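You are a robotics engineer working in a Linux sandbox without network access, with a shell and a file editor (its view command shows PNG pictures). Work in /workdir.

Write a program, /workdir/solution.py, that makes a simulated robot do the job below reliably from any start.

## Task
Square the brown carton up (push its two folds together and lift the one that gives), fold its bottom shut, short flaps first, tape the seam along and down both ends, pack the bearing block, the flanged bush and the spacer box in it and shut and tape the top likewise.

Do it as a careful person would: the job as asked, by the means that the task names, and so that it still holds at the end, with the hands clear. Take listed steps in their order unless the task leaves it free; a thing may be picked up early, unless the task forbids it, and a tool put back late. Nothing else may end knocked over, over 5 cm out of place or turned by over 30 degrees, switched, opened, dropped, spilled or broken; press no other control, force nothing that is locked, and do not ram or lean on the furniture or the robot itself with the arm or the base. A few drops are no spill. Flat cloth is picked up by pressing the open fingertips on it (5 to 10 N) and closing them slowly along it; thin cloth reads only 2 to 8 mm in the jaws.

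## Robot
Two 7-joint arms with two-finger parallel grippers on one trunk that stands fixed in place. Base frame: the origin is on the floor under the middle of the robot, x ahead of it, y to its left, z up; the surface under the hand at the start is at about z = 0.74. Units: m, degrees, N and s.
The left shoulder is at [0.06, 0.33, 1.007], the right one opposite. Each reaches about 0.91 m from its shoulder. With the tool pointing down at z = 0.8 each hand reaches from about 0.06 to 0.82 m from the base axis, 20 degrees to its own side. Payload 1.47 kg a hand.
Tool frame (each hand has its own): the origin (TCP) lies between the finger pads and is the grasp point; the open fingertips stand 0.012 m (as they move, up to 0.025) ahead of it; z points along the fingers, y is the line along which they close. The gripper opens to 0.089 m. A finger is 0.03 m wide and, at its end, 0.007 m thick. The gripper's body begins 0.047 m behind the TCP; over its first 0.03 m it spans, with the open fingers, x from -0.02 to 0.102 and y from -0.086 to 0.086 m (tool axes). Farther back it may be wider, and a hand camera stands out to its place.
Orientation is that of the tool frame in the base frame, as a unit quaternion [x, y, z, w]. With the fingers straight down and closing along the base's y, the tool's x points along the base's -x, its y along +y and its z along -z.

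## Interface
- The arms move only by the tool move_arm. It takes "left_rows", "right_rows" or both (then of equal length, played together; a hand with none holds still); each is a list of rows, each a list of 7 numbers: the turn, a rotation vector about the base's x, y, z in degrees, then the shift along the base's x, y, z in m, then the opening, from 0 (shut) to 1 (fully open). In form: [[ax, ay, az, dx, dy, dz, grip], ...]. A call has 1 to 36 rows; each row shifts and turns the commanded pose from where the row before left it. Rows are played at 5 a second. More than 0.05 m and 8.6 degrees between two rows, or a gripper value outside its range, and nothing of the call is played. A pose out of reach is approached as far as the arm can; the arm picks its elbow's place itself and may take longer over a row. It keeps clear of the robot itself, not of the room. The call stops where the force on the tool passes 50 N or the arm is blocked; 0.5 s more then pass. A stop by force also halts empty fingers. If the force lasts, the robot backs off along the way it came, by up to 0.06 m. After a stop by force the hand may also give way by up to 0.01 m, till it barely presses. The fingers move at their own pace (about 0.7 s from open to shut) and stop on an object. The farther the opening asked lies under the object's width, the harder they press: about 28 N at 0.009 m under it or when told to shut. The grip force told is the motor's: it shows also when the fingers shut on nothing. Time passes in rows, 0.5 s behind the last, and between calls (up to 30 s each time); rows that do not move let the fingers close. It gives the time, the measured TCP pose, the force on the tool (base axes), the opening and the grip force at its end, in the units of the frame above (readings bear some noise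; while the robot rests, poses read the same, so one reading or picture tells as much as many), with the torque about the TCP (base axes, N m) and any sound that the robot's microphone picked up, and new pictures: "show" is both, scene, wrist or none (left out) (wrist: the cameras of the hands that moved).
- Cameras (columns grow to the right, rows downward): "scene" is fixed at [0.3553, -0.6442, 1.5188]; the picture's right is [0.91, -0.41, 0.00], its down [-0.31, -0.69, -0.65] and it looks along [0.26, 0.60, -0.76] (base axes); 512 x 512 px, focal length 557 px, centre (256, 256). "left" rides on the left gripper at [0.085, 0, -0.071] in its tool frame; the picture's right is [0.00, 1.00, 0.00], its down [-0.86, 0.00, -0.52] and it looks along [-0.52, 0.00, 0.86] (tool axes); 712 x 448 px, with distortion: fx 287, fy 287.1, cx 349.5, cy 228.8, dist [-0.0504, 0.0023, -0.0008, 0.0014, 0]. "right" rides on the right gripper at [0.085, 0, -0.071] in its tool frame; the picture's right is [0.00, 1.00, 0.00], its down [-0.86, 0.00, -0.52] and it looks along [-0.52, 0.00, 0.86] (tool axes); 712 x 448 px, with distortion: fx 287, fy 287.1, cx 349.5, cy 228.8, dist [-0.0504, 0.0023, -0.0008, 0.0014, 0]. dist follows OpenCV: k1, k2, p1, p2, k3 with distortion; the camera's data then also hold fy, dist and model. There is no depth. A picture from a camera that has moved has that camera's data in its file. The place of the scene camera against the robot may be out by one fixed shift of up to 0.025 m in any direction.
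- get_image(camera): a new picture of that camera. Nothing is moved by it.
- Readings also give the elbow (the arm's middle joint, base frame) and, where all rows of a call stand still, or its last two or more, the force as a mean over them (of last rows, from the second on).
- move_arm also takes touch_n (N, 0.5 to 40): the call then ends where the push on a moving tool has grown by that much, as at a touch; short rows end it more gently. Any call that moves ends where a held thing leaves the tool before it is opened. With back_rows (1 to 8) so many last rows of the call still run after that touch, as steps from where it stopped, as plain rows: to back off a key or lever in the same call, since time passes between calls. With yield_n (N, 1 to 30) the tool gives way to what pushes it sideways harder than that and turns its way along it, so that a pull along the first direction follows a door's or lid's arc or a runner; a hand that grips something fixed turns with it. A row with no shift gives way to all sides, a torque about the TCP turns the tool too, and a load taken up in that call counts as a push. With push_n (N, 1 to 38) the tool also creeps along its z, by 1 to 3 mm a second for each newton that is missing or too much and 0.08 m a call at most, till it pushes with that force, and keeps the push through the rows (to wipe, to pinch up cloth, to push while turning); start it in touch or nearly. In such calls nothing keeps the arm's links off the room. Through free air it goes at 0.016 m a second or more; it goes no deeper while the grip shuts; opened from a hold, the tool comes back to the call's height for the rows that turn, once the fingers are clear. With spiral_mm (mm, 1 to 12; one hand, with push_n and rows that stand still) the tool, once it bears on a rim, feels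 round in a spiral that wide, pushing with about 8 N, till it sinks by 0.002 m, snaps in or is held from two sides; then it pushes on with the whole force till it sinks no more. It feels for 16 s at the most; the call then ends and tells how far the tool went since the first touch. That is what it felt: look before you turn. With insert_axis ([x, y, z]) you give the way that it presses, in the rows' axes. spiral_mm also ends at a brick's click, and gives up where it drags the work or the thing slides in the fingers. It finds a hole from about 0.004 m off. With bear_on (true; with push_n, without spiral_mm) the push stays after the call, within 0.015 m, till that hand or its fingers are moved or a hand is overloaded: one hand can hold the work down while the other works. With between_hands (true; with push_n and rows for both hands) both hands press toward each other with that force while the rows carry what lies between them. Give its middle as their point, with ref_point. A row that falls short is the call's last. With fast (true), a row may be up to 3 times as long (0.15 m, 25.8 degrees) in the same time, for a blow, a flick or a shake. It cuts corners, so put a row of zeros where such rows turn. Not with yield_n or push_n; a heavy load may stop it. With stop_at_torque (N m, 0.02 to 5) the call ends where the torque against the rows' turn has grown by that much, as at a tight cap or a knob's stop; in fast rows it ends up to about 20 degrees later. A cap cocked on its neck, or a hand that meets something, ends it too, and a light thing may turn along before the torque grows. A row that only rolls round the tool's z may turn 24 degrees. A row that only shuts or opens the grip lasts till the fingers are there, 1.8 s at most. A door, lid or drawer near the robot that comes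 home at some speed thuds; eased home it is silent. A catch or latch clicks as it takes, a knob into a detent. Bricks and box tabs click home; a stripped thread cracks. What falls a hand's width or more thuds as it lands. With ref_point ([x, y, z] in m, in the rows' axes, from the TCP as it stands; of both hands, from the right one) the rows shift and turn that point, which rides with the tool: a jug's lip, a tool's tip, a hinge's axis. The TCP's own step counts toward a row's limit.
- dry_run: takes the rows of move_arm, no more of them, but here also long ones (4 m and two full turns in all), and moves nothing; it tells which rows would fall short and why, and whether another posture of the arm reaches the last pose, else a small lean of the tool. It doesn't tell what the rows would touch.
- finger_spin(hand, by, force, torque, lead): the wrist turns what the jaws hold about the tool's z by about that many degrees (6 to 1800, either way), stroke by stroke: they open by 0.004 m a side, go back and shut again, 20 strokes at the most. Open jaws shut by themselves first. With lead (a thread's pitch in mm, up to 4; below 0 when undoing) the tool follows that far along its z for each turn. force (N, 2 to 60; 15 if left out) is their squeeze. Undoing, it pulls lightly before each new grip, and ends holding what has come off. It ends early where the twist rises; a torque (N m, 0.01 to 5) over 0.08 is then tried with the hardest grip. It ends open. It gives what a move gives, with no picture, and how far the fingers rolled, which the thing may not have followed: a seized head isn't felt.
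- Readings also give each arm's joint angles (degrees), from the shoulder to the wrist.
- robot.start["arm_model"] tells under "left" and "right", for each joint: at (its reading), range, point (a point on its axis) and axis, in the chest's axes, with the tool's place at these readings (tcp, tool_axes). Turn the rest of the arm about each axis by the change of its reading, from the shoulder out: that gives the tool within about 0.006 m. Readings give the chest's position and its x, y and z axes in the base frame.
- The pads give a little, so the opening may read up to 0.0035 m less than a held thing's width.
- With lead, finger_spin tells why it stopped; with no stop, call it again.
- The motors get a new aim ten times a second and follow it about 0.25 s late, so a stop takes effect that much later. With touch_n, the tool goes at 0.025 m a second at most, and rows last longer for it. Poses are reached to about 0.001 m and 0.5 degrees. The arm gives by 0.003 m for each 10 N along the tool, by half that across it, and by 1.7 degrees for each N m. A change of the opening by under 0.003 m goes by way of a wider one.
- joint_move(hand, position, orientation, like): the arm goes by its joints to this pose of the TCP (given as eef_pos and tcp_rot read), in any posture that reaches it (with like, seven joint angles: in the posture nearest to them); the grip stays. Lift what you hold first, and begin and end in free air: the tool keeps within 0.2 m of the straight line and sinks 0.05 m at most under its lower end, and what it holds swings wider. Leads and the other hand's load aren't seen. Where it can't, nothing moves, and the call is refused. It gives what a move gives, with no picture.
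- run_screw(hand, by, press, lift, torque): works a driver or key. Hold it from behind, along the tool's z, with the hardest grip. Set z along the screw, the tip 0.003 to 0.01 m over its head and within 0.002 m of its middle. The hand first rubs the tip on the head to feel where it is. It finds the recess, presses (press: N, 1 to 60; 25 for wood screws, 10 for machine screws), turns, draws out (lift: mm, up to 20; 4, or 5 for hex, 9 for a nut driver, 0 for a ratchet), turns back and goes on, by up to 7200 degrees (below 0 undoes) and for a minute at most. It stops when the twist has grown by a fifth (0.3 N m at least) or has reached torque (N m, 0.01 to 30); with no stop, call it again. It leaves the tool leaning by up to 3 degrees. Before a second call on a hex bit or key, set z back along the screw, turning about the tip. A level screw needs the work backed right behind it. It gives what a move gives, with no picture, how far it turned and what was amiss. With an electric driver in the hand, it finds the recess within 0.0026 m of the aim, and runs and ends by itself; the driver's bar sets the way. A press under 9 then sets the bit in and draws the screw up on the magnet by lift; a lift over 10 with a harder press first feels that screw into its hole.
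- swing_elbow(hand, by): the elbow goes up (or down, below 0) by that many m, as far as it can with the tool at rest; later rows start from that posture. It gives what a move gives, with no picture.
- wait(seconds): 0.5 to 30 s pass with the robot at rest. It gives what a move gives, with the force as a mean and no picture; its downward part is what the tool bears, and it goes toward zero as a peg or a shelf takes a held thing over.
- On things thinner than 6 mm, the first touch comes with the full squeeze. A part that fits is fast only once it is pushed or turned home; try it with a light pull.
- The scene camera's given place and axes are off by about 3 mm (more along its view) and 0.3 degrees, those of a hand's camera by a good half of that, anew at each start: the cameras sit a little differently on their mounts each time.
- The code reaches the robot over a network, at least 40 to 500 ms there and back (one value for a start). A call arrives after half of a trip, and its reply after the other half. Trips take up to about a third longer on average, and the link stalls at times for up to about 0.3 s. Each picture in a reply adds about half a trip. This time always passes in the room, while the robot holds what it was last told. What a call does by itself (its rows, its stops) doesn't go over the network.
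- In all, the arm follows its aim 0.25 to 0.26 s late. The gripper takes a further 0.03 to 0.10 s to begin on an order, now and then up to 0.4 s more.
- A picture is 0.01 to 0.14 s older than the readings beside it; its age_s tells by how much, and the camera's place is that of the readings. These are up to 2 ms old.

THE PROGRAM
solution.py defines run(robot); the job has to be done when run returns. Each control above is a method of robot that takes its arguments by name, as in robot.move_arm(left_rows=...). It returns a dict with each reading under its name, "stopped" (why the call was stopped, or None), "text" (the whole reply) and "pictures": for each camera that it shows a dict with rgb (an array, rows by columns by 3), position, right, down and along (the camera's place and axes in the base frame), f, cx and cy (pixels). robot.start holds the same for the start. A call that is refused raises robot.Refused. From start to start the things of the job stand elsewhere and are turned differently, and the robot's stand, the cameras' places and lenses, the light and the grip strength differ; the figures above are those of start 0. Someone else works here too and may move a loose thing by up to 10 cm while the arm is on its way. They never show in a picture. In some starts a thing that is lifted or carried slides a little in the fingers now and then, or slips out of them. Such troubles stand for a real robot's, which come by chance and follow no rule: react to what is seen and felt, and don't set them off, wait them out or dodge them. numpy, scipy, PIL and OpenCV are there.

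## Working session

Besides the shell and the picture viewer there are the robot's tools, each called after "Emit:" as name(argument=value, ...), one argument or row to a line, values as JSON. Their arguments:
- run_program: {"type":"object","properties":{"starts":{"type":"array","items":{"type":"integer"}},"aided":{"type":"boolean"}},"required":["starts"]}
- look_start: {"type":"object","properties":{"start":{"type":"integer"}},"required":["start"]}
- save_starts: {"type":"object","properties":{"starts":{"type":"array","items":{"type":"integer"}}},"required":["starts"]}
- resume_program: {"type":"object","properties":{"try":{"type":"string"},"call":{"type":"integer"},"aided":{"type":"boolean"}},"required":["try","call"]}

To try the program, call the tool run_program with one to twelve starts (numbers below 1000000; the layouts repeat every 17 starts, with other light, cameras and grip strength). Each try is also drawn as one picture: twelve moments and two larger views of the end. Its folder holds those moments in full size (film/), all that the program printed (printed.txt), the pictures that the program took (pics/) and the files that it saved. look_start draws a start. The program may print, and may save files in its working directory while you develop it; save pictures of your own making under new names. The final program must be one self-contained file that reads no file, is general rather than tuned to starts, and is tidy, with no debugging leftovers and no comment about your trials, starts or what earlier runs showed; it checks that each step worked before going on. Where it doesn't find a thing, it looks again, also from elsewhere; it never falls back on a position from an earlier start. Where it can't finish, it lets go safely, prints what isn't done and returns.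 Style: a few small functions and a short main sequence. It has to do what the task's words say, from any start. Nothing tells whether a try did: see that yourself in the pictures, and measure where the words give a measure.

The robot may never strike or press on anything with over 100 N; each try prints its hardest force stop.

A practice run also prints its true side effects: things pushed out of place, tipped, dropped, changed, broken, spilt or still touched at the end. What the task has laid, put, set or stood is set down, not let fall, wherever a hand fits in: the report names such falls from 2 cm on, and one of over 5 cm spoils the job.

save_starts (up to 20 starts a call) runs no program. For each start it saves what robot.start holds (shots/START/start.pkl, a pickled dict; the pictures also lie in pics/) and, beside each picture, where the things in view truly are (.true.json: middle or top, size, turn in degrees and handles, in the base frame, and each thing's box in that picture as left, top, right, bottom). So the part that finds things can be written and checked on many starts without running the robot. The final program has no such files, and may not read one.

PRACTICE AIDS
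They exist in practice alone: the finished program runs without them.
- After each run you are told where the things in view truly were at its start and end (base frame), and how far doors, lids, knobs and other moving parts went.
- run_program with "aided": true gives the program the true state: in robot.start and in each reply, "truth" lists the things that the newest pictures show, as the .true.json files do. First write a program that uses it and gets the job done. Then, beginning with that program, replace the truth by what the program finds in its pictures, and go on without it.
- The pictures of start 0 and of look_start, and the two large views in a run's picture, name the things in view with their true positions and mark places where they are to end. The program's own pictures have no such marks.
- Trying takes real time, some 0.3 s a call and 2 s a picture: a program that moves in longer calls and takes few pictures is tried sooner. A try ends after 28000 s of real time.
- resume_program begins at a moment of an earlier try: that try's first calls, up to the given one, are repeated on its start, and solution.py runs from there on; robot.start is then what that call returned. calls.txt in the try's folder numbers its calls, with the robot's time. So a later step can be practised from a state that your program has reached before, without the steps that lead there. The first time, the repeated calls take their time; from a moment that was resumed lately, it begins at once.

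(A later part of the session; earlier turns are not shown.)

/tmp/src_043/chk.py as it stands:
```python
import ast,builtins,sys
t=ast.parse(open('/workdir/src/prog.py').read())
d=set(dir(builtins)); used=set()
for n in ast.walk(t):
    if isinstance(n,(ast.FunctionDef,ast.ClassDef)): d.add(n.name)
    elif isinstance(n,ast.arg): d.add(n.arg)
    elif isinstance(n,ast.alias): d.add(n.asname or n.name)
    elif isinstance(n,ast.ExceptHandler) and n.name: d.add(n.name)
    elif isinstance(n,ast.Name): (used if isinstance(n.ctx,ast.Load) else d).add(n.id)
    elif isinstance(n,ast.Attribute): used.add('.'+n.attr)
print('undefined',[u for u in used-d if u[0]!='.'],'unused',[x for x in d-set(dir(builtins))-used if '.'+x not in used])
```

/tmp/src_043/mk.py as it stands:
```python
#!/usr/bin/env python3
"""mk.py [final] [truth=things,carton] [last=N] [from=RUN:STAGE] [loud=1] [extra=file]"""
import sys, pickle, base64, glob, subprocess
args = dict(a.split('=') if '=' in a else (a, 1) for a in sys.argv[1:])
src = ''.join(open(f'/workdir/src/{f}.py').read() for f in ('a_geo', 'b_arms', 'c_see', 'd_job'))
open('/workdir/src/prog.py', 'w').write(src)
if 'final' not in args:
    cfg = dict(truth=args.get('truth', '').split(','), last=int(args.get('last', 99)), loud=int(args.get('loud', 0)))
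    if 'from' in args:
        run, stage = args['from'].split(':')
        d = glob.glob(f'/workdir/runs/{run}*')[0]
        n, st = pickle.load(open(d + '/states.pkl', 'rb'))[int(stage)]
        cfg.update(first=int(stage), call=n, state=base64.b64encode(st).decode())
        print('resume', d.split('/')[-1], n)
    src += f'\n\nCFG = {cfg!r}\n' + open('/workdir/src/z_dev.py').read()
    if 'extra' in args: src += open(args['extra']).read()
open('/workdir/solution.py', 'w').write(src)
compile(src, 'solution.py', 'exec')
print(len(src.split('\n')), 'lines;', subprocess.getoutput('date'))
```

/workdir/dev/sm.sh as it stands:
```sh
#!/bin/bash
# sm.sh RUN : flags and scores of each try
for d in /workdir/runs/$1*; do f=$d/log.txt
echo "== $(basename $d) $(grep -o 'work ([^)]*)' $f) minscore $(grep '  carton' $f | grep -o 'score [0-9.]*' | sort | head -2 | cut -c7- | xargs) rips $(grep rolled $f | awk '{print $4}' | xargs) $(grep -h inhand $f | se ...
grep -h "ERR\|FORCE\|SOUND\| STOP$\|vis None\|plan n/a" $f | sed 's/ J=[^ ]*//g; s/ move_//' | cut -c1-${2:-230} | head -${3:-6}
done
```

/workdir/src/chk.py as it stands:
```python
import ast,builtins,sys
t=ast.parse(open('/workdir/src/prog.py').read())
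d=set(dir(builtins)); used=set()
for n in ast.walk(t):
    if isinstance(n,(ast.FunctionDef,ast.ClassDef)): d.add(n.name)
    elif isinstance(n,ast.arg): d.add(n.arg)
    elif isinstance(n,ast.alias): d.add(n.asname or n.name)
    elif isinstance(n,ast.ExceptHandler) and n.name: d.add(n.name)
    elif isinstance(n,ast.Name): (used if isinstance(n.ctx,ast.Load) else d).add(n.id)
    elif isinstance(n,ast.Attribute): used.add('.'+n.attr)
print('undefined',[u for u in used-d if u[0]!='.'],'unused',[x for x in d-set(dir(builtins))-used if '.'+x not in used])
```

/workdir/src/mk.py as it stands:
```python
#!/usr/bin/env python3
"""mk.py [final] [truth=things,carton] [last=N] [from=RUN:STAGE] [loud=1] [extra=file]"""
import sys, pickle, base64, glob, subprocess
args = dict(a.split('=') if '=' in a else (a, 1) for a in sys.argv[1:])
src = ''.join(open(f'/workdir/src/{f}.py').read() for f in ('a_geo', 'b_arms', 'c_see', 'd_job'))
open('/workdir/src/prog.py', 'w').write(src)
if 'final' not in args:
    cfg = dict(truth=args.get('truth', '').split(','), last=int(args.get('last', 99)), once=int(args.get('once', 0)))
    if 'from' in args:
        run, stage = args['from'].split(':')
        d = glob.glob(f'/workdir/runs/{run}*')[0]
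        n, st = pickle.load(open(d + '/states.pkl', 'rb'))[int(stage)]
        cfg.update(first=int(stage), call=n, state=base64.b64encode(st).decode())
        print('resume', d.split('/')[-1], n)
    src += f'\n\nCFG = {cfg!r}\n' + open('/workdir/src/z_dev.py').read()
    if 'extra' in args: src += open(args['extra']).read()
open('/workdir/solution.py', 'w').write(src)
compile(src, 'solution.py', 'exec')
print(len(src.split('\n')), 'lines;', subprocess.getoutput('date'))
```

Emit:
run_program(
  starts=[213,215,204,219,220,223],
  aided=true,
)

```text
start 213: the program ran to its end; ended at 997 s after 441 calls; force stops 0; side effects: none; picture: runs/066_start213/film.png
truly, at the start (base frame, m): brown carton middle [0.578, -0.019, 0.742], turned -118.0 degrees; bearing block middle [0.649, 0.303, 0.753], turned -60.0 degrees; brown carton inside top [0.539, 0.002, 0.818], turned -118.0 degrees; flanged bush middle [0.397, 0.287, 0.755], turned -172.0 degrees; spacer box middle [0.624, 0.175, 0.755], turned -163.0 degrees; brown carton back bottom flap middle [0.43, -0.11, 0.751], turned to 0.0 degrees (shut 90.0, open 0.0); brown carton right bottom flap middle [0.421, -0.134, 0.744], turned to -0.0 degrees (shut 90.0, open 0.0); brown carton back wall middle [0.508, -0.151, 0.751], turned to 178.0 degrees (shut 90.0, open 0.0); brown carton front bottom flap middle [0.5, 0.023, 0.742], turned to 0.0 degrees (shut 90.0, open 0.0); brown carton left bottom flap middle [0.515, 0.043, 0.748], turned to 0.0 degrees (shut 90.0, open 0.0); brown carton right wall middle [0.496, -0.174, 0.744], turned to 2.0 degrees (shut 90.0, open 0.0); brown carton left wall middle [0.59, 0.003, 0.748], turned to 2.0 degrees (shut 90.0, open 0.0); brown carton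 back top flap middle [0.586, -0.193, 0.751], turned to 0.0 degrees (shut 90.0, open 0.0); brown carton right top flap middle [0.571, -0.213, 0.744], turned to -0.0 degrees (shut 90.0, open 0.0); brown carton front top flap middle [0.657, -0.061, 0.742], turned to 0.0 degrees (shut 90.0, open 0.0); brown carton left top flap middle [0.665, -0.037, 0.748], turned to 0.0 degrees (shut 90.0, open 0.0)
truly, at the end (base frame, m): brown carton middle [0.535, -0.039, 0.792], turned 158.0 degrees; brown carton front top flap middle [0.549, -0.004, 0.843], turned to 90.2 degrees (shut 90.0, open 0.0); brown carton back top flap middle [0.577, 0.068, 0.843], turned to 90.2 degrees (shut 90.0, open 0.0); brown carton right top flap middle [0.505, 0.056, 0.839], turned to 89.9 degrees (shut 90.0, open 0.0); brown carton left top flap middle [0.622, 0.007, 0.839], turned to 89.9 degrees (shut 90.0, open 0.0); brown carton back wall middle [0.592, 0.103, 0.792], turned to 90.7 degrees (shut 90.0, open 0.0); brown carton right wall middle [0.469, 0.071, 0.792], turned to 89.3 degrees (shut 90.0, open 0.0); brown carton left wall middle [0.658, -0.007, 0.792], turned to 89.3 degrees (shut 90.0, open 0.0); red tape gun middle [0.564, -0.358, 0.769], turned -4.0 degrees
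truly, parts that move: brown carton back bottom flap turns from 90 (shut) to 0 (open) degrees: 0 at the start, -1.5 to 90.3 on the way, 90 at the end; brown carton right bottom flap turns from 90 (shut) to 0 (open) degrees: -0 at the start, -0 to 111.9 on the way, 89.7 at the end; brown carton back wall turns from 90 (shut) to 0 (open) degrees: 178 at the start, 67.7 to 178 on the way, 90.7 at the end; brown carton front bottom flap turns from 90 (shut) to 0 (open) degrees: 0 at the start, -1.5 to 90.3 on the way, 90 at the end; brown carton left bottom flap turns from 90 (shut) to 0 (open) degrees: 0 at the start, 0 to 117 on the way, 89.7 at the end; brown carton right wall turns from 90 (shut) to 0 (open) degrees: 2 at the start, 2 to 112.3 on the way, 89.3 at the end; brown carton left wall turns from 90 (shut) to 0 (open) degrees: 2 at the start, 2 to 112.3 on the way, 89.3 at the end; brown carton back top flap turns from 90 (shut) to 0 (open) degrees: 0 at the start, -0.4 to 90.3 on the way, 90.2 at the end
DONE call 441 t=996

start 215: the program ran to its end; ended at 1075 s after 471 calls; force stops 0; side effects: none; picture: runs/066_start215/film.png
truly, at the start (base frame, m): brown carton middle [0.497, -0.064, 0.742], turned -82.0 degrees; bearing block middle [0.499, 0.13, 0.753], turned -6.0 degrees; brown carton inside top [0.453, -0.07, 0.818], turned -82.0 degrees; flanged bush middle [0.503, 0.289, 0.755], turned -32.0 degrees; spacer box middle [0.687, 0.156, 0.755], turned -45.0 degrees; brown carton back bottom flap middle [0.431, -0.225, 0.751], turned to 0.0 degrees (shut 90.0, open 0.0); brown carton front bottom flap middle [0.409, -0.076, 0.742], turned to 0.0 degrees (shut 90.0, open 0.0); brown carton left bottom flap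 middle [0.409, -0.051, 0.748], turned to 0.0 degrees (shut 90.0, open 0.0); brown carton back wall middle [0.519, -0.212, 0.751], turned to 178.0 degrees (shut 90.0, open 0.0); brown carton left wall middle [0.493, -0.039, 0.748], turned to 2.0 degrees (shut 90.0, open 0.0); brown carton back top flap middle [0.607, -0.199, 0.751], turned to 0.0 degrees (shut 90.0, open 0.0); brown carton left top flap middle [0.577, -0.026, 0.748], turned to 0.0 degrees (shut 90.0, open 0.0); brown carton front top flap middle [0.585, -0.051, 0.742], turned to 0.0 degrees (shut 90.0, open 0.0); red tape gun middle [0.623, -0.362, 0.769], turned 5.0 degrees
truly, at the end (base frame, m): brown carton middle [0.535, -0.035, 0.792], turned 158.0 degrees; brown carton front top flap middle [0.55, 0.0, 0.843], turned to 90.2 degrees (shut 90.0, open 0.0); brown carton back top flap middle [0.577, 0.073, 0.843], turned to 90.2 degrees (shut 90.0, open 0.0); brown carton right top flap middle [0.505, 0.061, 0.839], turned to 89.9 degrees (shut 90.0, open 0.0); brown carton left top flap middle [0.622, 0.012, 0.839], turned to 89.9 degrees (shut 90.0, open 0.0); brown carton back wall middle [0.592, 0.108, 0.792], turned to 91.0 degrees (shut 90.0, open 0.0); brown carton right wall middle [0.469, 0.076, 0.792], turned to 89.0 degrees (shut 90.0, open 0.0); brown carton left wall middle [0.657, -0.002, 0.792], turned to 89.0 degrees (shut 90.0, open 0.0); red tape gun middle [0.624, -0.364, 0.769], turned 4.0 degrees
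truly, parts that move: brown carton back bottom flap turns from 90 (shut) to 0 (open) degrees: 0 at the start, -1.5 to 90.3 on the way, 90 at the end; brown carton front bottom flap turns from 90 (shut) to 0 (open) degrees: 0 at the start, -1.5 to 90.3 on the way, 90 at the end; brown carton left bottom flap turns from 90 (shut) to 0 (open) degrees: 0 at the start, 0 to 119.7 on the way, 89.7 at the end; brown carton back wall turns from 90 (shut) to 0 (open) degrees: 178 at the start, 68.4 to 178 on the way, 91 at the end; brown carton left wall turns from 90 (shut) to 0 (open) degrees: 2 at the start, 2 to 111.6 on the way, 89 at the end; brown carton back top flap turns from 90 (shut) to 0 (open) degrees: 0 at the start, -0.5 to 90.3 on the way, 90.2 at the end; brown carton left top flap turns from 90 (shut) to 0 (open) degrees: 0 at the start, 0 to 112.8 on the way, 89.9 at the end; brown carton front top flap turns from 90 (shut) to 0 (open) degrees: 0 at the start, -1 to 90.3 on the way, 90.2 at the end
TROUBLE 307 pack the bearing block Trouble('a thing slipped out of the fingers') ['pack:975', 'go:206']
Letting go: a thing slipped out of the fingers.
DONE call 471 t=1074

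start 204: the program ran to its end; ended at 1028 s after 460 calls; force stops 0; side effects: none; picture: runs/066_start204/film.png
truly, at the start (base frame, m): brown carton middle [0.596, -0.143, 0.742], turned -96.0 degrees; bearing block middle [0.726, 0.14, 0.753], turned -59.0 degrees; brown carton inside top [0.552, -0.138, 0.818], turned -96.0 degrees; flanged bush middle [0.668, 0.048, 0.755], turned 69.0 degrees; spacer box middle [0.49, 0.099, 0.755], turned -81.0 degrees; brown carton back bottom flap middle [0.492, -0.283, 0.751], turned to 0.0 degrees (shut 90.0, open 0.0); brown carton back wall middle [0.581, -0.292, 0.751], turned to 178.0 degrees (shut 90.0, open 0.0); brown carton front bottom flap middle [0.508, -0.134, 0.742], turned to 0.0 degrees (shut 90.0, open 0.0); brown carton left bottom flap middle [0.514, -0.109, 0.748], turned to 0.0 degrees (shut 90.0, open 0.0); brown carton left wall middle [0.599, -0.118, 0.748], turned to 2.0 degrees (shut 90.0, open 0.0); brown carton back top flap middle [0.669, -0.301, 0.751], turned to 0.0 degrees (shut 90.0, open 0.0); brown carton front top flap middle [0.684, -0.152, 0.742], turned to 0.0 degrees (shut 90.0, open 0.0); brown carton left top flap middle [0.683, -0.126, 0.748], turned to 0.0 degrees (shut 90.0, open 0.0); leaflet middle [0.864, -0.205, 0.873], turned -86.0 degrees; red tape gun middle [0.606, -0.577, 0.769], turned 33.0 degrees
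truly, at the end (base frame, m): brown carton middle [0.533, -0.073, 0.792], turned 157.0 degrees; brown carton front top flap middle [0.548, -0.037, 0.843], turned to 90.2 degrees (shut 90.0, open 0.0); brown carton back top flap middle [0.576, 0.035, 0.843], turned to 90.2 degrees (shut 90.0, open 0.0); brown carton right top flap middle [0.503, 0.023, 0.839], turned to 89.9 degrees (shut 90.0, open 0.0); brown carton left top flap middle [0.621, -0.026, 0.839], turned to 89.9 degrees (shut 90.0, open 0.0); brown carton back wall middle [0.591, 0.07, 0.792], turned to 90.8 degrees (shut 90.0, open 0.0); brown carton right wall middle [0.468, 0.038, 0.792], turned to 89.2 degrees (shut 90.0, open 0.0); brown carton left wall middle [0.656, -0.04, 0.792], turned to 89.2 degrees (shut 90.0, open 0.0); leaflet middle [0.864, -0.205, 0.873], turned -86.0 degrees
truly, parts that move: brown carton back bottom flap turns from 90 (shut) to 0 (open) degrees: 0 at the start, -1.5 to 90.3 on the way, 90 at the end; brown carton back wall turns from 90 (shut) to 0 (open) degrees: 178 at the start, 69.8 to 178 on the way, 90.8 at the end; brown carton front bottom flap turns from 90 (shut) to 0 (open) degrees: 0 at the start, -1.5 to 90.3 on the way, 90 at the end; brown carton left bottom flap turns from 90 (shut) to 0 (open) degrees: 0 at the start, 0 to 117.1 on the way, 89.7 at the end; brown carton left wall turns from 90 (shut) to 0 (open) degrees: 2 at the start, 2 to 110.2 on the way, 89.2 at the end; brown carton back top flap turns from 90 (shut) to 0 (open) degrees: 0 at the start, -0.4 to 90.3 on the way, 90.2 at the end; brown carton front top flap turns from 90 (shut) to 0 (open) degrees: 0 at the start, -0.7 to 90.3 on the way, 90.2 at the end; brown carton left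 top flap turns from 90 (shut) to 0 (open) degrees: 0 at the start, 0 to 112 on the way, 89.9 at the end
TROUBLE 14 make room Trouble('a thing slipped out of the fingers') ['make_room:609', 'park:601']
Letting go: a thing slipped out of the fingers.
DONE call 460 t=1027

start 219: the program ran to its end; ended at 976 s after 470 calls; force stops 0; side effects: none; picture: runs/066_start219/film.png
truly, at the start (base frame, m): brown carton middle [0.446, -0.017, 0.742], turned -91.0 degrees; bearing block middle [0.451, 0.17, 0.753], turned -163.0 degrees; brown carton inside top [0.402, -0.016, 0.818], turned -91.0 degrees; flanged bush middle [0.58, 0.189, 0.755], turned -93.0 degrees; spacer box middle [0.65, 0.315, 0.755], turned 9.0 degrees; brown carton back top flap middle [0.532, -0.169, 0.751], turned to 0.0 degrees (shut 90.0, open 0.0); brown carton left top flap middle [0.532, 0.006, 0.748], turned to 0.0 degrees (shut 90.0, open 0.0); brown carton front top flap middle [0.535, -0.019, 0.742], turned to 0.0 degrees (shut 90.0, open 0.0); brown carton back wall middle [0.443, -0.167, 0.751], turned to 178.0 degrees (shut 90.0, open 0.0); brown carton left wall middle [0.447, 0.008, 0.748], turned to 2.0 degrees (shut 90.0, open 0.0); brown carton right top flap middle [0.528, -0.194, 0.744], turned to -0.0 degrees (shut 90.0, open 0.0); brown carton right wall middle [0.443, -0.192, 0.744], turned to 2.0 degrees (shut 90.0, open 0.0); brown carton back bottom flap middle [0.354, -0.165, 0.751], turned to 0.0 degrees (shut 90.0, open 0.0); brown carton left bottom flap middle [0.362, 0.009, 0.748], turned to 0.0 degrees (shut 90.0, open 0.0); brown carton front bottom flap middle [0.357, -0.016, 0.742], turned to 0.0 degrees (shut 90.0, open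 0.0); leaflet middle [0.782, -0.051, 0.873], turned -87.0 degrees
truly, at the end (base frame, m): brown carton middle [0.445, -0.069, 0.792], turned 149.0 degrees; brown carton front top flap middle [0.464, -0.037, 0.843], turned to 90.2 degrees (shut 90.0, open 0.0); brown carton right top flap middle [0.429, 0.031, 0.839], turned to 89.9 degrees (shut 90.0, open 0.0); brown carton back top flap middle [0.502, 0.031, 0.843], turned to 90.2 degrees (shut 90.0, open 0.0); brown carton left top flap middle [0.538, -0.036, 0.839], turned to 89.9 degrees (shut 90.0, open 0.0); brown carton right wall middle [0.396, 0.05, 0.792], turned to 89.0 degrees (shut 90.0, open 0.0); brown carton back wall middle [0.522, 0.064, 0.792], turned to 91.0 degrees (shut 90.0, open 0.0); brown carton left wall middle [0.571, -0.056, 0.792], turned to 89.0 degrees (shut 90.0, open 0.0); red tape gun middle [0.548, -0.455, 0.769], turned 32.0 degrees
truly, parts that move: brown carton back top flap turns from 90 (shut) to 0 (open) degrees: 0 at the start, -1 to 90.3 on the way, 90.2 at the end; brown carton left top flap turns from 90 (shut) to 0 (open) degrees: 0 at the start, 0 to 113.3 on the way, 89.9 at the end; brown carton front top flap turns from 90 (shut) to 0 (open) degrees: 0 at the start, -1 to 90.3 on the way, 90.2 at the end; brown carton back wall turns from 90 (shut) to 0 (open) degrees: 178 at the start, 67.8 to 178 on the way, 91 at the end; brown carton left wall turns from 90 (shut) to 0 (open) degrees: 2 at the start, 2 to 112.2 on the way, 89 at the end; brown carton right top flap turns from 90 (shut) to 0 (open) degrees: -0 at the start, -0 to 114.3 on the way, 89.9 at the end; brown carton right wall turns from 90 (shut) to 0 (open) degrees: 2 at the start, 2 to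 112.2 on the way, 89 at the end; brown carton back bottom flap turns from 90 (shut) to 0 (open) degrees: 0 at the start, -1.5 to 90.3 on the way, 90 at the end
TROUBLE 14 make room Trouble('a thing slipped out of the fingers') ['make_room:609', 'park:601']
Letting go: a thing slipped out of the fingers.
TROUBLE 330 pack the spacer box Trouble('a thing slipped out of the fingers') ['pack:975', 'go:206']
Letting go: a thing slipped out of the fingers.
DONE call 470 t=975

start 220: the program ran to its end; ended at 1000 s after 468 calls; force stops 0; side effects: none; picture: runs/066_start220/film.png
truly, at the start (base frame, m): brown carton middle [0.63, -0.145, 0.742], turned -90.0 degrees; bearing block middle [0.454, 0.109, 0.753], turned -87.0 degrees; brown carton inside top [0.585, -0.145, 0.818], turned -90.0 degrees; flanged bush middle [0.553, 0.025, 0.755], turned 26.0 degrees; spacer box middle [0.768, 0.0, 0.755], turned 84.0 degrees; brown carton back bottom flap middle [0.541, -0.295, 0.751], turned to 0.0 degrees (shut 90.0, open 0.0); brown carton front bottom flap middle [0.541, -0.145, 0.742], turned to 0.0 degrees (shut 90.0, open 0.0); brown carton left bottom flap middle [0.545, -0.12, 0.748], turned to 0.0 degrees (shut 90.0, open 0.0); brown carton back wall middle [0.63, -0.295, 0.751], turned to 178.0 degrees (shut 90.0, open 0.0); brown carton left wall middle [0.63, -0.12, 0.748], turned to 2.0 degrees (shut 90.0, open 0.0); brown carton back top flap middle [0.719, -0.295, 0.751], turned to 0.0 degrees (shut 90.0, open 0.0); brown carton left top flap middle [0.715, -0.12, 0.748], turned to 0.0 degrees (shut 90.0, open 0.0); brown carton front top flap middle [0.719, -0.145, 0.742], turned to 0.0 degrees (shut 90.0, open 0.0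); red tape gun middle [0.634, -0.556, 0.769], turned 10.0 degrees
truly, at the end (base frame, m): brown carton middle [0.534, -0.077, 0.792], turned 157.0 degrees; brown carton front top flap middle [0.548, -0.042, 0.843], turned to 90.2 degrees (shut 90.0, open 0.0); brown carton back top flap middle [0.576, 0.03, 0.843], turned to 90.2 degrees (shut 90.0, open 0.0); brown carton right top flap middle [0.504, 0.019, 0.839], turned to 89.9 degrees (shut 90.0, open 0.0); brown carton left top flap middle [0.621, -0.031, 0.839], turned to 89.9 degrees (shut 90.0, open 0.0); brown carton back wall middle [0.591, 0.065, 0.792], turned to 91.0 degrees (shut 90.0, open 0.0); brown carton right wall middle [0.468, 0.033, 0.792], turned to 89.0 degrees (shut 90.0, open 0.0); brown carton left wall middle [0.656, -0.045, 0.792], turned to 89.0 degrees (shut 90.0, open 0.0)
truly, parts that move: brown carton back bottom flap turns from 90 (shut) to 0 (open) degrees: 0 at the start, -1.2 to 90.3 on the way, 90 at the end; brown carton front bottom flap turns from 90 (shut) to 0 (open) degrees: 0 at the start, -1.5 to 90.3 on the way, 90 at the end; brown carton left bottom flap turns from 90 (shut) to 0 (open) degrees: 0 at the start, 0 to 116.8 on the way, 89.7 at the end; brown carton back wall turns from 90 (shut) to 0 (open) degrees: 178 at the start, 68.8 to 178 on the way, 91 at the end; brown carton left wall turns from 90 (shut) to 0 (open) degrees: 2 at the start, 2 to 111.2 on the way, 89 at the end; brown carton back top flap turns from 90 (shut) to 0 (open) degrees: 0 at the start, -1.4 to 90.3 on the way, 90.2 at the end; brown carton left top flap turns from 90 (shut) to 0 (open) degrees: 0 at the start, 0 to 111.5 on the way, 89.9 at the end; brown carton front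 top flap turns from 90 (shut) to 0 (open) degrees: 0 at the start, -1 to 90.3 on the way, 90.2 at the end
TROUBLE 39 make room Trouble('a thing slipped out of the fingers') ['make_room:609', 'park:600']
Letting go: a thing slipped out of the fingers.
TROUBLE 302 pack the bearing block Trouble('a thing slipped out of the fingers') ['pack:975', 'go:206']
Letting go: a thing slipped out of the fingers.
DONE call 468 t=1000

start 223: the program ran to its end; ended at 1026 s after 439 calls; force stops 0; side effects: none; picture: runs/066_start223/film.png
truly, at the start (base frame, m): brown carton middle [0.524, -0.146, 0.742], turned -90.0 degrees; bearing block middle [0.587, 0.088, 0.753], turned -56.0 degrees; brown carton inside top [0.479, -0.147, 0.818], turned -90.0 degrees; flanged bush middle [0.463, 0.086, 0.755], turned -140.0 degrees; spacer box middle [0.514, 0.005, 0.755], turned 6.0 degrees; brown carton back bottom flap middle [0.436, -0.297, 0.751], turned to 0.0 degrees (shut 90.0, open 0.0); brown carton left wall middle [0.524, -0.121, 0.748], turned to 2.0 degrees (shut 90.0, open 0.0); brown carton left bottom flap middle [0.439, -0.122, 0.748], turned to 0.0 degrees (shut 90.0, open 0.0); brown carton right bottom flap middle [0.44, -0.322, 0.744], turned to -0.0 degrees (shut 90.0, open 0.0); brown carton left top flap middle [0.609, -0.121, 0.748], turned to 0.0 degrees (shut 90.0, open 0.0); brown carton front bottom flap middle [0.435, -0.147, 0.742], turned to 0.0 degrees (shut 90.0, open 0.0); brown carton back wall middle [0.525, -0.296, 0.751], turned to 178.0 degrees (shut 90.0, open 0.0); brown carton right wall middle [0.525, -0.322, 0.744], turned to 2.0 degrees (shut 90.0, open 0.0); brown carton front top flap middle [0.613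, -0.146, 0.742], turned to 0.0 degrees (shut 90.0, open 0.0); brown carton back top flap middle [0.613, -0.296, 0.751], turned to 0.0 degrees (shut 90.0, open 0.0); brown carton right top flap middle [0.61, -0.321, 0.744], turned to -0.0 degrees (shut 90.0, open 0.0)
truly, at the end (base frame, m): brown carton middle [0.533, -0.079, 0.792], turned 158.0 degrees; brown carton front top flap middle [0.547, -0.044, 0.843], turned to 90.2 degrees (shut 90.0, open 0.0); brown carton back top flap middle [0.574, 0.028, 0.843], turned to 90.2 degrees (shut 90.0, open 0.0); brown carton right top flap middle [0.502, 0.017, 0.839], turned to 89.9 degrees (shut 90.0, open 0.0); brown carton left top flap middle [0.619, -0.032, 0.839], turned to 89.9 degrees (shut 90.0, open 0.0); brown carton back wall middle [0.588, 0.064, 0.792], turned to 91.0 degrees (shut 90.0, open 0.0); brown carton right wall middle [0.466, 0.031, 0.792], turned to 89.0 degrees (shut 90.0, open 0.0); brown carton left wall middle [0.655, -0.046, 0.792], turned to 89.0 degrees (shut 90.0, open 0.0)
truly, parts that move: brown carton back bottom flap turns from 90 (shut) to 0 (open) degrees: 0 at the start, -1.3 to 90.3 on the way, 90 at the end; brown carton left wall turns from 90 (shut) to 0 (open) degrees: 2 at the start, 2 to 112.1 on the way, 89 at the end; brown carton left bottom flap turns from 90 (shut) to 0 (open) degrees: 0 at the start, 0 to 118.8 on the way, 89.7 at the end; brown carton right bottom flap turns from 90 (shut) to 0 (open) degrees: -0 at the start, -0 to 111.3 on the way, 89.7 at the end; brown carton left top flap turns from 90 (shut) to 0 (open) degrees: 0 at the start, 0 to 112.6 on the way, 89.9 at the end; brown carton front bottom flap turns from 90 (shut) to 0 (open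) degrees: 0 at the start, -1.5 to 90.3 on the way, 90 at the end; brown carton back wall turns from 90 (shut) to 0 (open) degrees: 178 at the start, 67.9 to 178 on the way, 91 at the end; brown carton right wall turns from 90 (shut) to 0 (open) degrees: 2 at the start, 2 to 112.1 on the way, 89 at the end
DONE call 439 t=1025
```

```bash
cd /workdir/src && ./mk.py final; python3 chk.py; wc /workdir/solution.py; cd /workdir; dev/sm.sh 066 | head -80
```

```text
1048 lines; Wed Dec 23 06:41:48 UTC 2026
undefined [] unused ['__init__', '_', 'run']
 1047  6142 48652 /workdir/solution.py
== 066_start204 work (0.560,0.000,0.0) minscore 0.28 0.28 rips 3 5 5 3 4 4 5 4 inhand [ 1.2 0. -6.9] 0.44 inhand [ 0.7 0. -2.8] 0.42 LIM 1
13 t=31 park:601/set_down:234 |l p=[0.636,0.364,0.812] e=[0,0,0],0 F=[-1.0,-0.6,-0.1] w=0.0/18.8 STOP row 1 (left hand): the held thing left the tool; the comman STOP
  see 21 bearing block true (0.641,0.355,-59.0) vis None None n/a []
  see 297 flanged bush true (0.562,0.002,0.0) vis None None n/a [0.22, 0.09]
  see 342 spacer box true (0.564,0.062,-90.0) vis None None n/a [0.19, 0.12]
== 066_start213 work (0.560,0.040,0.0) minscore 0.31 0.32 rips 2 5 5 3 3 5 5 4 inhand [ 1.7 -0. -3.5] 0.32 inhand [ 1.8 0. -1. ] 0.33 LIM 0
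  see 324 spacer box true (0.561,0.100,90.0) vis None None n/a []
== 066_start215 work (0.560,0.041,0.0) minscore 0.32 0.32 rips 3 5 5 3 4 5 5 4 inhand [ 3.9 -0. -6.8] 0.4 inhand [ 1.3 0. -8.4] 0.41 LIM 1
  see 5 flanged bush true (0.503,0.289,0.0) vis None None n/a []
  see 7 flanged bush true (0.503,0.289,0.0) vis None None n/a []
291 t=668 pack:979 |l p=[0.555,0.047,0.977] e=[-5,-2,-4],0 F=[0.0,0.1,-1.2] w=50.3/0.1 ERR TEXT ["left joints allow a turn about the tool's z of: [150.0, -240.0]"]
292 t=669 pack:980 |l p=[0.555,0.046,0.978] e=[-5,-2,-4],0 F=[0.1,0.5,0.1] w=50.3/0.0 ERR TEXT ["left joints allow a turn about the tool's z of: [150.0, -240.0]"]
306 t=697 pack:975 |l p=[0.511,0.46,0.989] e=[0,0,0],0 F=[1.2,-1.2,-1.1] w=0.1/18.3 heard thud STOP row 28 (left hand): the held thing left the tool; the comma SOUND STOP
  see 356 spacer box true (0.559,0.104,-90.0) vis None None n/a []
== 066_start219 work (0.487,0.000,0.0) minscore 0.32 0.32 rips 2 5 5 3 3 6 5 4 inhand [5. 0. 1.2] 0.39 inhand [-0.7 -0. -2.5] 0.43 LIM 1
13 t=29 park:601/set_down:234 |l p=[0.568,0.361,0.804] e=[0,0,0],0 F=[-0.4,0.2,-0.4] w=0.2/22.8 STOP row 1 (left hand): the held thing left the tool; the comman STOP
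329 t=673 pack:975 |l p=[0.574,0.36,0.834] e=[0,0,0],0 F=[0.2,-0.3,0.5] w=0.0/21.2 STOP row 18 (left hand): the held thing left the tool; the comma STOP
  see 356 spacer box true (0.478,0.057,-89.0) vis None None n/a []
== 066_start220 work (0.560,0.000,0.0) minscore 0.31 0.32 rips 2 5 5 3 3 5 5 4 inhand [2.8 0. 0.4] 0.42 inhand [ 2.1 -0. -0.8] 0.41 LIM 0
38 t=70 make_room:609/park:600 |l p=[0.701,0.242,0.817] e=[0,0,0],0 F=[1.2,4.2,-0.4] w=0.1/20.6 STOP row 10 (left hand): the held thing left the tool; the comma STOP
301 t=649 pack:975 |l p=[0.501,0.354,0.833] e=[0,0,0],0 F=[0.0,-0.3,0.4] w=0.1/20.5 STOP row 23 (left hand): the held thing left the tool; the comma STOP
  see 328 bearing block true (0.562,-0.058,91.0) vis None None n/a []
  see 350 spacer box true (0.557,0.058,91.0) vis None None n/a []
== 066_start223 work (0.560,0.000,0.0) minscore 0.31 0.32 rips 2 5 5 3 3 6 5 4 inhand [ 3.8 -0. -2.2] 0.36 inhand [-0.9 0. 1.4] 0.37 LIM 1
  see 321 spacer box true (0.571,0.064,-91.0) vis None None n/a []
```

```bash
cd /workdir; sed -n 1,420p solution.py
```

```text
"""Erects the brown carton, tapes its bottom, packs three parts in it and tapes its top."""
import re
from collections import namedtuple
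from contextlib import suppress
from copy import copy
from functools import lru_cache
from itertools import product

import cv2
import numpy as np
from numpy.linalg import inv, norm
from scipy.spatial.transform import Rotation

X, Y, UP = np.eye(3)
SIDE = {"left": 1, "right": -1}
TABLE, JAWS = 0.74, 0.089

# Postures of an arm, as joint angles, from which the moves that follow stay within the joints' ranges.
ELBOW_UP = [25, 10, -15, 110, 10, 60, 0]
ELBOW_OUT = [100, -65, -100, 130, -15, 20, -125]
CAMERA_UNDER = [8, 26, 7, 80, 41, 53, 107]

# The carton: half its inner length and width, half the height of its long and short walls.
LENGTH, WIDTH, LONG_WALL, SHORT_WALL = 0.1, 0.075, 0.0505, 0.047
FLAP, BOARD = 0.075, 0.0035
LID = LONG_WALL + BOARD

# Its shapes. Standing, they are the angles by which the upper flaps are folded in: short, long, short, long.
FLAT, LYING, ON_END, TAPED = "flat", "lying", "on end", "taped"
OPEN, BRACED, HALF_SHUT, FOLDED = (0, 0, 0, 0), (41, 0, 0, 0), (58, 0, 58, 0), (87, 41, 87, 41)


class Trouble(Exception):
    """A step did not work."""


def need(condition, trouble):
    if not condition:
        raise Trouble(trouble)


# ---------------------------------------------------------------- geometry

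def sin(degrees):
    return np.sin(np.radians(degrees))


def cos(degrees):
    return np.cos(np.radians(degrees))


def pose(position=(0, 0, 0), axes=np.eye(3)):
    frame = np.eye(4)
    frame[:3, :3], frame[:3, 3] = axes, position
    return frame


def shift(x=0.0, y=0.0, z=0.0):
    return pose([x, y, z])


def turn(degrees, axis=UP):
    return pose(axes=Rotation.from_rotvec(axis * np.radians(degrees)).as_matrix())


def aim(z, x):
    """The turn whose z axis is z and whose x axis is nearest to x."""
    z, y = np.divide(z, norm(z)), np.cross(z, x) / norm(np.cross(z, x))
    return pose(axes=np.column_stack([np.cross(y, z), y, z]))


def above(frame, height):
    return shift(z=height) @ frame


def placed(frame, points):
    return points @ frame[:3, :3].T + frame[:3, 3]


def heading(frame):
    return np.degrees(np.arctan2(frame[1, 0], frame[0, 0]))


def step(a, b):
    """The turn and shift from pose a to pose b, as a row has them."""
    return np.r_[np.degrees(Rotation.from_matrix(b[:3, :3] @ a[:3, :3].T).as_rotvec()), b[:3, 3] - a[:3, 3]]


def apart(a, b):
    return norm(a[:3, 3] - b[:3, 3])


def close(a, b, distance, degrees):
    return apart(a, b) < distance and abs(step(a, b)[2]) < degrees


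def between(a, b, share):
    """A level pose part of the way from a to b."""
    return pose(step(a, b)[3:] * share) @ a @ turn(step(a, b)[2] * share)


def wrist(tool):
    """A tool pose as lean, roll and position; blending these never winds the wrist up."""
    axis = np.cross(-UP, tool[:3, 2])
    lean = axis * np.arccos(np.clip(-tool[2, 2], -1, 1)) / max(norm(axis), 1e-9)
    return np.r_[np.degrees(lean), heading(Rotation.from_rotvec(-lean).as_matrix() @ tool[:3, :3]), tool[:3, 3]]


def from_wrist(values):
    return pose(values[4:], Rotation.from_rotvec(np.radians(values[:3])).as_matrix()) @ turn(values[3]) @ aim(-UP, X)


def blend(ways, speed):
    """Row by row, the number of the leg and the hands' poses on their ways."""
    points = np.array([[wrist(tool) for tool in poses] for poses in zip(*ways)])
    for leg, (start, end) in enumerate(zip(points, points[1:])):
        count = max(max(norm(c[4:]) * 5 / speed, (norm(c[:3]) + abs(c[3])) / 8.5) for c in end - start)
        for values in np.linspace(start, end, int(count) + 2)[1:]:
            yield leg, list(map(from_wrist, values))


def fingertips(y, z, lean, camera, grip):
    """The tool, leaning towards +y, with one edge of its fingertips at (0, y, z).

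    The edge is that on the camera's side, which is towards +y (camera = 1) or -y (camera = -1).
    """
    ahead = np.interp(grip, [0, 0.5, 0.65, 0.8, 1], [0.0245, 0.0237, 0.0216, 0.0185, 0.0126])
    return shift(0, y, z) @ aim([0, -sin(lean), -cos(lean)], camera * Y) @ shift(-0.015, 0, -ahead)


def watching(eye, target):
    """The tool pose that has the hand's camera at eye, looking at target."""
    along = np.subtract(target, eye)
    return pose(eye) @ aim(along, np.cross(along, X)) @ inv(shift(0.085, 0, -0.071) @ aim([-0.517, 0, 0.856], Y))


def stretch(hand, tool):
    """How far the wrist is from the shoulder in this pose."""
    x, y, z = placed(inv(tool), np.array([0.06, 0.33 * SIDE[hand], 1.007]))
    return np.hypot(np.hypot(x, y) - 0.076, z + 0.247)


def in_reach(tool, spare=0.03):
    """Whether the left hand can take this pose, with some reach to spare."""
    return stretch("left", tool) < 0.65 - spare and -150 < wrist(tool)[3] < 120


# ---------------------------------------------------------------- moving

class Arms:
    """Moves the hands through poses and keeps the newest readings."""

    def __init__(self, robot):
        self.robot, self.reply, self.heard = robot, robot.start, []
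        self.goal = {hand: self.at(hand) for hand in SIDE}
        self.grip = dict.fromkeys(SIDE, 1.0)
        self.brown = {}
        self.loads = {}  # for each hand that carries something, the tool pose that puts it back

    def at(self, hand):
        return pose(self.reply[hand + "_eef_pos"], Rotation.from_quat(self.reply[hand + "_tcp_rot"]).as_matrix())

    def force(self, hand):
        return np.array(self.reply.get(hand + "_mean force", self.reply[hand + "_force"]))

    def width(self, hand):
        return self.reply[hand + "_width"]

    def move(self, ways, speed=0.2, grip=None, settle=False, **options):
        """Takes each hand in ways through its list of poses, the hands in step. Tells whether a touch ended it."""
        if grip is not None:
            self.grip.update(dict.fromkeys(ways, float(grip)))
        path = list(blend([[self.goal[hand], *way] for hand, way in ways.items()], speed))
        path += path[-1:] * (3 if settle else 0)
        idle = {hand: [self.goal[hand]] for hand in SIDE if hand not in ways}
        while path:
            count = len(path) if len(path) <= 36 else 32
            why = self.play(list(ways), [poses for _, poses in path[:count]], options)
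            if why:
                self.move(idle, 0.04)  # a stop takes the push off the other hand too
                leg = path[int(re.search(r"row (\d+)", why)[1]) - 1][0] + ("out of reach" in why)
                rest = {hand: way[leg:] for hand, way in ways.items()}
                return "as was asked" in why or self.move(rest, speed, None, settle, **options)
            path = path[count:]
        return False

    def play(self, hands, path, options):
        """Plays the path in one call. Tells why it ended early, if that was harmless."""
        rows = {hand + "_rows": [] for hand in hands}
        for poses in path:
            for hand, tool in zip(hands, poses):
                rows[hand + "_rows"].append(step(self.goal[hand], tool).tolist() + [self.grip[hand]])
                self.goal[hand] = tool
        reply = self.reply = self.robot.move_arm(**rows, **options)
        self.heard += reply["text"].partition("heard: ")[2].partition("\n")[0].split(", ")
        why = reply["stopped"] or "".join(re.findall("hand out of reach.*", reply["text"]))
        if why:
            self.reply = self.robot.wait(seconds=0.5)
            self.goal.update({hand: self.at(hand) for hand in (SIDE if reply["stopped"] else hands)})
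            lost = [self.loads.pop(hand) for hand in list(self.loads) if f"({hand} hand): the held thing left" in why]
            need(not lost, "a thing slipped out of the fingers")
            need(re.search("as was asked|left the tool|out of reach", why), why)
        return why

    def go(self, hand, *poses, **how):
        return self.move({hand: poses or [self.goal[hand]]}, **how)

    def both(self, place, values, **how):
        """Moves both hands through place(side, value) for each of the values."""
        return self.move({hand: [place(side, value) for value in values] for hand, side in SIDE.items()}, **how)

    def reposture(self, hand, tool, posture=ELBOW_UP):
        """Goes to a pose in free air with the arm in about this posture."""
        self.reply = self.robot.joint_move(hand=hand, position=tool[:3, 3].tolist(), like=posture,
                                           orientation=Rotation.from_matrix(tool[:3, :3]).as_quat().tolist())
        self.goal[hand] = self.at(hand) if self.reply["stopped"] else tool
        need(not self.reply["stopped"], self.reply["stopped"])

    def take(self, hand, tool, width):
        """Comes down on a thing of this width and grips it at the tool pose. Tells whether it is held."""
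        opening = min(1, (width + 0.026) / JAWS)
        self.go(hand, above(tool, 0.1), above(tool, 0.05), grip=opening)
        if not self.go(hand, tool, touch_n=6):
            self.go(hand, grip=0)
            if abs(self.width(hand) - width) < 0.005:
                self.loads[hand] = tool
                return True
            self.go(hand, grip=opening)
        self.go(hand, above(tool, 0.11))
        return False

    def set_down(self, hand, tool, start=0.03):
        """Lowers the hand's load by feel from this height over the tool pose, and lets go once it stands."""
        self.go(hand, above(tool, start), speed=0.15)
        stands = self.go(hand, above(tool, -0.012), speed=0.02, touch_n=3)
        need(stands and apart(self.at(hand), tool) < 0.045, "a thing could not be set down")
        del self.loads[hand]
        self.go(hand, grip=max(0.05, self.width(hand) + 0.005) / JAWS)  # any wider, the knuckles jam in the carton

    def look(self, *hands):
        self.move({hand: [self.goal[hand]] for hand in hands})
        pictures = {hand: self.robot.get_image(camera=hand)["pictures"][hand] for hand in hands}
        return [View(picture, self.brown.setdefault(hand, brown_of(picture))) for hand, picture in pictures.items()]


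# ---------------------------------------------------------------- seeing

def blurred(image, width):
    return cv2.GaussianBlur(np.float32(image), (0, 0), width)


def sample(image, pixels):
    return cv2.remap(image, np.float32(pixels.real), np.float32(pixels.imag), cv2.INTER_LINEAR)


def tints_of(rgb):
    """Each pixel's brightness, redness and blueness, as logarithms."""
    red, green, blue = cv2.split(np.log(blurred(rgb, 0.7) + 8))
    return np.dstack([green, red - green, blue - green])


def brown_of(picture):
    """The table's tints in a picture that it mostly fills; they take out a camera's colour cast."""
    return np.median(tints_of(picture["rgb"][120:280, 160:550]), axis=(0, 1))


class View:
    """A picture without distortion, its tints relative to the table's."""

    def __init__(self, picture, brown):
        lens = np.array([[picture["f"], 0, picture["cx"]], [0, picture["fy"], picture["cy"]], [0, 0, 1]])
        rgb, distortion = picture["rgb"], np.float64(picture["dist"])
        maps = cv2.initUndistortRectifyMap(lens, distortion, None, lens, rgb.shape[1::-1], cv2.CV_32F)
        self.tints = tints_of(cv2.remap(rgb, *maps, cv2.INTER_CUBIC, borderMode=cv2.BORDER_REPLICATE)) - brown
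        self.matrix = lens @ [picture["right"], picture["down"], picture["along"]]
        self.eye = np.array(picture["position"])

    def pixels(self, points):
        """Where points show, as column + 1j * row."""
        u, v, depth = np.moveaxis((points - self.eye) @ self.matrix.T, -1, 0)
        return (u + 1j * v) / np.maximum(depth, 0.01)

    def into(self, carton):
        """What shows through the open carton's mouth, its tints relative to those of the shaded card."""
        corners = np.array([[1, 1, 1], [1, -1, 1], [-1, -1, 1], [-1, 1, 1]]) * [WIDTH, LENGTH, LID + FLAP]
        mouth = self.pixels(placed(carton, corners))
        inside = cv2.fillPoly(np.zeros(self.tints.shape[:2]), [np.int32(np.c_[mouth.real, mouth.imag])], 1) > 0
        view = copy(self)
        view.tints = np.zeros_like(self.tints)
        if inside.any():
            view.tints[inside] = self.tints[inside] - np.median(self.tints[inside], axis=0)
        return view

    def outlines(self, colour, height, least, most):
        """The patches of a colour whose area is in these bounds, as x and y at this height over the table."""
        mask = cv2.morphologyEx(np.uint8(COLOURS[colour](*cv2.split(self.tints))), cv2.MORPH_OPEN, np.ones((2, 2)))
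        for contour in cv2.findContours(mask, cv2.RETR_EXTERNAL, cv2.CHAIN_APPROX_NONE)[0]:
            rays = np.c_[contour[:, 0], np.ones(len(contour))] @ inv(self.matrix).T
            depths = (self.eye[2] - TABLE - height) / np.maximum(-rays[:, 2:], 0.05)
            outline = np.float32(self.eye[:2] + rays[:, :2] * depths)
            if least < cv2.contourArea(outline) < most:
                yield outline

    def support(self, pairs, blur):
        """How well the picture bears out an edge through each of these pairs of near points."""
        at, beside = np.moveaxis(self.pixels(pairs), -1, 0)
        along = beside - at + 1e-9
        return (sample(self.edges(round(blur, 1)), at) @ [1, 1j] * np.conj(along) / along).real

    @lru_cache(8)
    def edges(self, blur):
        """How sharp an edge each pixel lies on, as a vector that turns twice as fast as the edge."""
        layers = np.dstack([self.tints[..., 0], 3 * blurred(self.tints[..., 1:], 0.8)])
        down, right = np.gradient(layers, axis=(0, 1))
        edges = ((down - 1j * right) ** 2).sum(2)
        edges /= abs(edges) + blurred(abs(edges), 3) + 3e-4
        return blurred(np.dstack([edges.real, edges.imag]), blur)


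class Model:
    """A thing's edges: those of flat panels, each given by three corners, and of rings (radius, z) in a frame."""

    def __init__(self, panels=(), rings=(), frame=pose(), arc=(0, 360)):
        self.panels = [placed(frame, corners) for corners in panels]
        sides = [side for a, b, c in self.panels for side in ((a, b), (a, c), (b, b + c - a), (c, b + c - a))]
        spacing = max([0.0] + [norm(b - a) for a, b in sides]) / 16
        lines = [np.linspace(a, b, int(norm(b - a) / spacing) + 3)[1:] for a, b in sides]
        round_it = np.linspace(*arc, 41)
        lines += [placed(frame, np.c_[r * cos(round_it), r * sin(round_it), z + 0 * round_it]) for r, z in rings]
        self.pairs = np.vstack([np.stack([line, line + np.gradient(line, axis=0) / 10], 1)[:-1] for line in lines])

    def seen_from(self, eye):
        pairs = self.pairs
        for a, b, c in self.panels:
            u, v, far = ((pairs[:, 0] - eye) @ np.linalg.pinv([b - a, c - a, a - eye])).T
            pairs = pairs[(far < 1.015) | (np.minimum(u, v) < 0) | (np.maximum(u, v) > far)]
        return pairs

    def fit(self, views, guess, reach, twist, grain):
        """Shifts and turns the guess in its xy plane, in ever finer steps. Gives the best score and its pose."""
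        for grain, angle in (grain, 3.0), (grain / 2.7, 1.1), (grain / 8, 0.4):
            count = int(reach / grain)
            grid = grain * np.mgrid[-count:count + 1, -count:count + 1].reshape(2, -1).T @ guess[:3, :2].T
            turned = [guess @ turn(degrees) for degrees in np.arange(-twist, twist + 0.1, angle)]
            scores = 0
            for view in views:
                eye = placed(inv(guess), view.eye)
                pairs, blur = self.seen_from(eye), 0.5 + 100 * grain / norm(eye)
                moved = (placed(frame, pairs) + grid[:, None, None] for frame in turned)
                scores += np.array([view.support(points, blur).mean(1) for points in moved])
            best = np.unravel_index(scores.argmax(), scores.shape)
            guess, reach, twist = pose(grid[best[1]]) @ turned[best[0]], 1.6 * grain, min(twist, 1.6 * angle)
        return scores[best] / len(views), guess


def panel(frame, half, height):
    """A panel that stands on the frame's x axis."""
    return placed(frame, np.array([[-half, 0, 0], [half, 0, 0], [-half, 0, height]]))


def box(x, y, low, high, frame=pose()):
    """The four walls and the lid of a box that reaches x and y from its middle."""
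    walls = [panel(frame @ turn(90 * quarter) @ shift(0, b, low), a, high - low)
             for quarter, (a, b) in enumerate(2 * [(x, y), (y, x)])]
    return walls + [panel(frame @ shift(0, y, high) @ turn(90, X), x, 2 * y)]


def hinge(carton, yaw):
    """A flap's hinge, y pointing outward: yaw 0 and 180 are the short flaps, 90 and 270 the long ones."""
    return carton @ turn(yaw) @ (shift(0, WIDTH, LONG_WALL) if yaw % 180 else shift(0, LENGTH, SHORT_WALL))


def flap_panel(yaw, angle):
    return panel(hinge(pose(), yaw) @ turn(angle, X) @ shift(y=BOARD / 2), LENGTH if yaw % 180 else WIDTH, FLAP)


def carton_model(shape, floor):
    """The carton with its middle at the origin, on a table at z = floor."""
    if shape == FLAT:
        return Model([panel(shift(0, -0.05, 0.01) @ turn(90, X), LONG_WALL + FLAP, far) for far in (0.2, -0.152)])
    if shape == LYING:
        return Model(box(LONG_WALL + FLAP, LENGTH, floor, -floor, pose(axes=[X, Y - 0.08 * UP, UP])))
    if shape == ON_END:
        return Model(box(WIDTH + 0.002, 0.088, floor, -floor, shift(y=0.036)))
    if shape == TAPED:
        return Model(box(WIDTH + 0.002, LENGTH + 0.001, floor, LID) + box(0.024, LENGTH, floor, LID)[4:])
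    return Model(box(WIDTH + 0.002, LENGTH + 0.002, floor, 0.049)[:4] + list(map(flap_panel, (0, 90, 180, 270), shape)))


def tape_shows(views, carton):
    """Whether the lid is redder all along its seam than beside it."""
    seam = placed(carton, np.array([[[x, y, LID] for y in np.linspace(-0.085, 0.085, 7)] for x in (0, -0.05, 0.05)]))
    redness = np.array([sample(blurred(view.tints[..., 1], 1.5), view.pixels(seam)) for view in views])
    return (redness[:, 0] - redness[:, 1:].max(1)).max(0).min() > 0.07


def find_carton(views, shape, guess, wide):
    """The carton's pose, if it has this shape."""
    reach, twist = (0.22, 60) if wide else (0.125, 21)
    score, found = carton_model(shape, TABLE - guess[2, 3]).fit(views, guess, reach, twist, 0.008)
    return found if score > 0.21 and (shape != TAPED or tape_shows(views, found)) else None


COLOURS = {"wood": lambda bright, red, blue: (bright > -0.6) & (abs(red) < 0.08) & (abs(blue) < 0.15),
           "white": lambda bright, red, blue: (bright > -0.2) & (red < -0.07) & (red > -0.35) & (blue > 0.16),
           "blue": lambda bright, red, blue: (red < -0.42) & (blue > 0.55),
           "brass": lambda bright, red, blue: (blue + red < -0.17) & (red < 0.15),
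           "red": lambda bright, red, blue: (red > 0.4) & (blue > 0)}


def find_room(views):
    """The x of the table's near edge, and that of the leaflet's foot."""
    def nearest(colour):
        outlines = [outline for view in views for outline in view.outlines(colour, 0, 0.02, np.inf)]
        points = np.vstack([[[1.0, 0]]] + outlines)
        return points[abs(points[:, 1]) < 0.25, 0]
    edge, foot = nearest("wood").min(), nearest("white")
    return edge, foot[foot > min(edge + 0.2, 0.99)].min()
```

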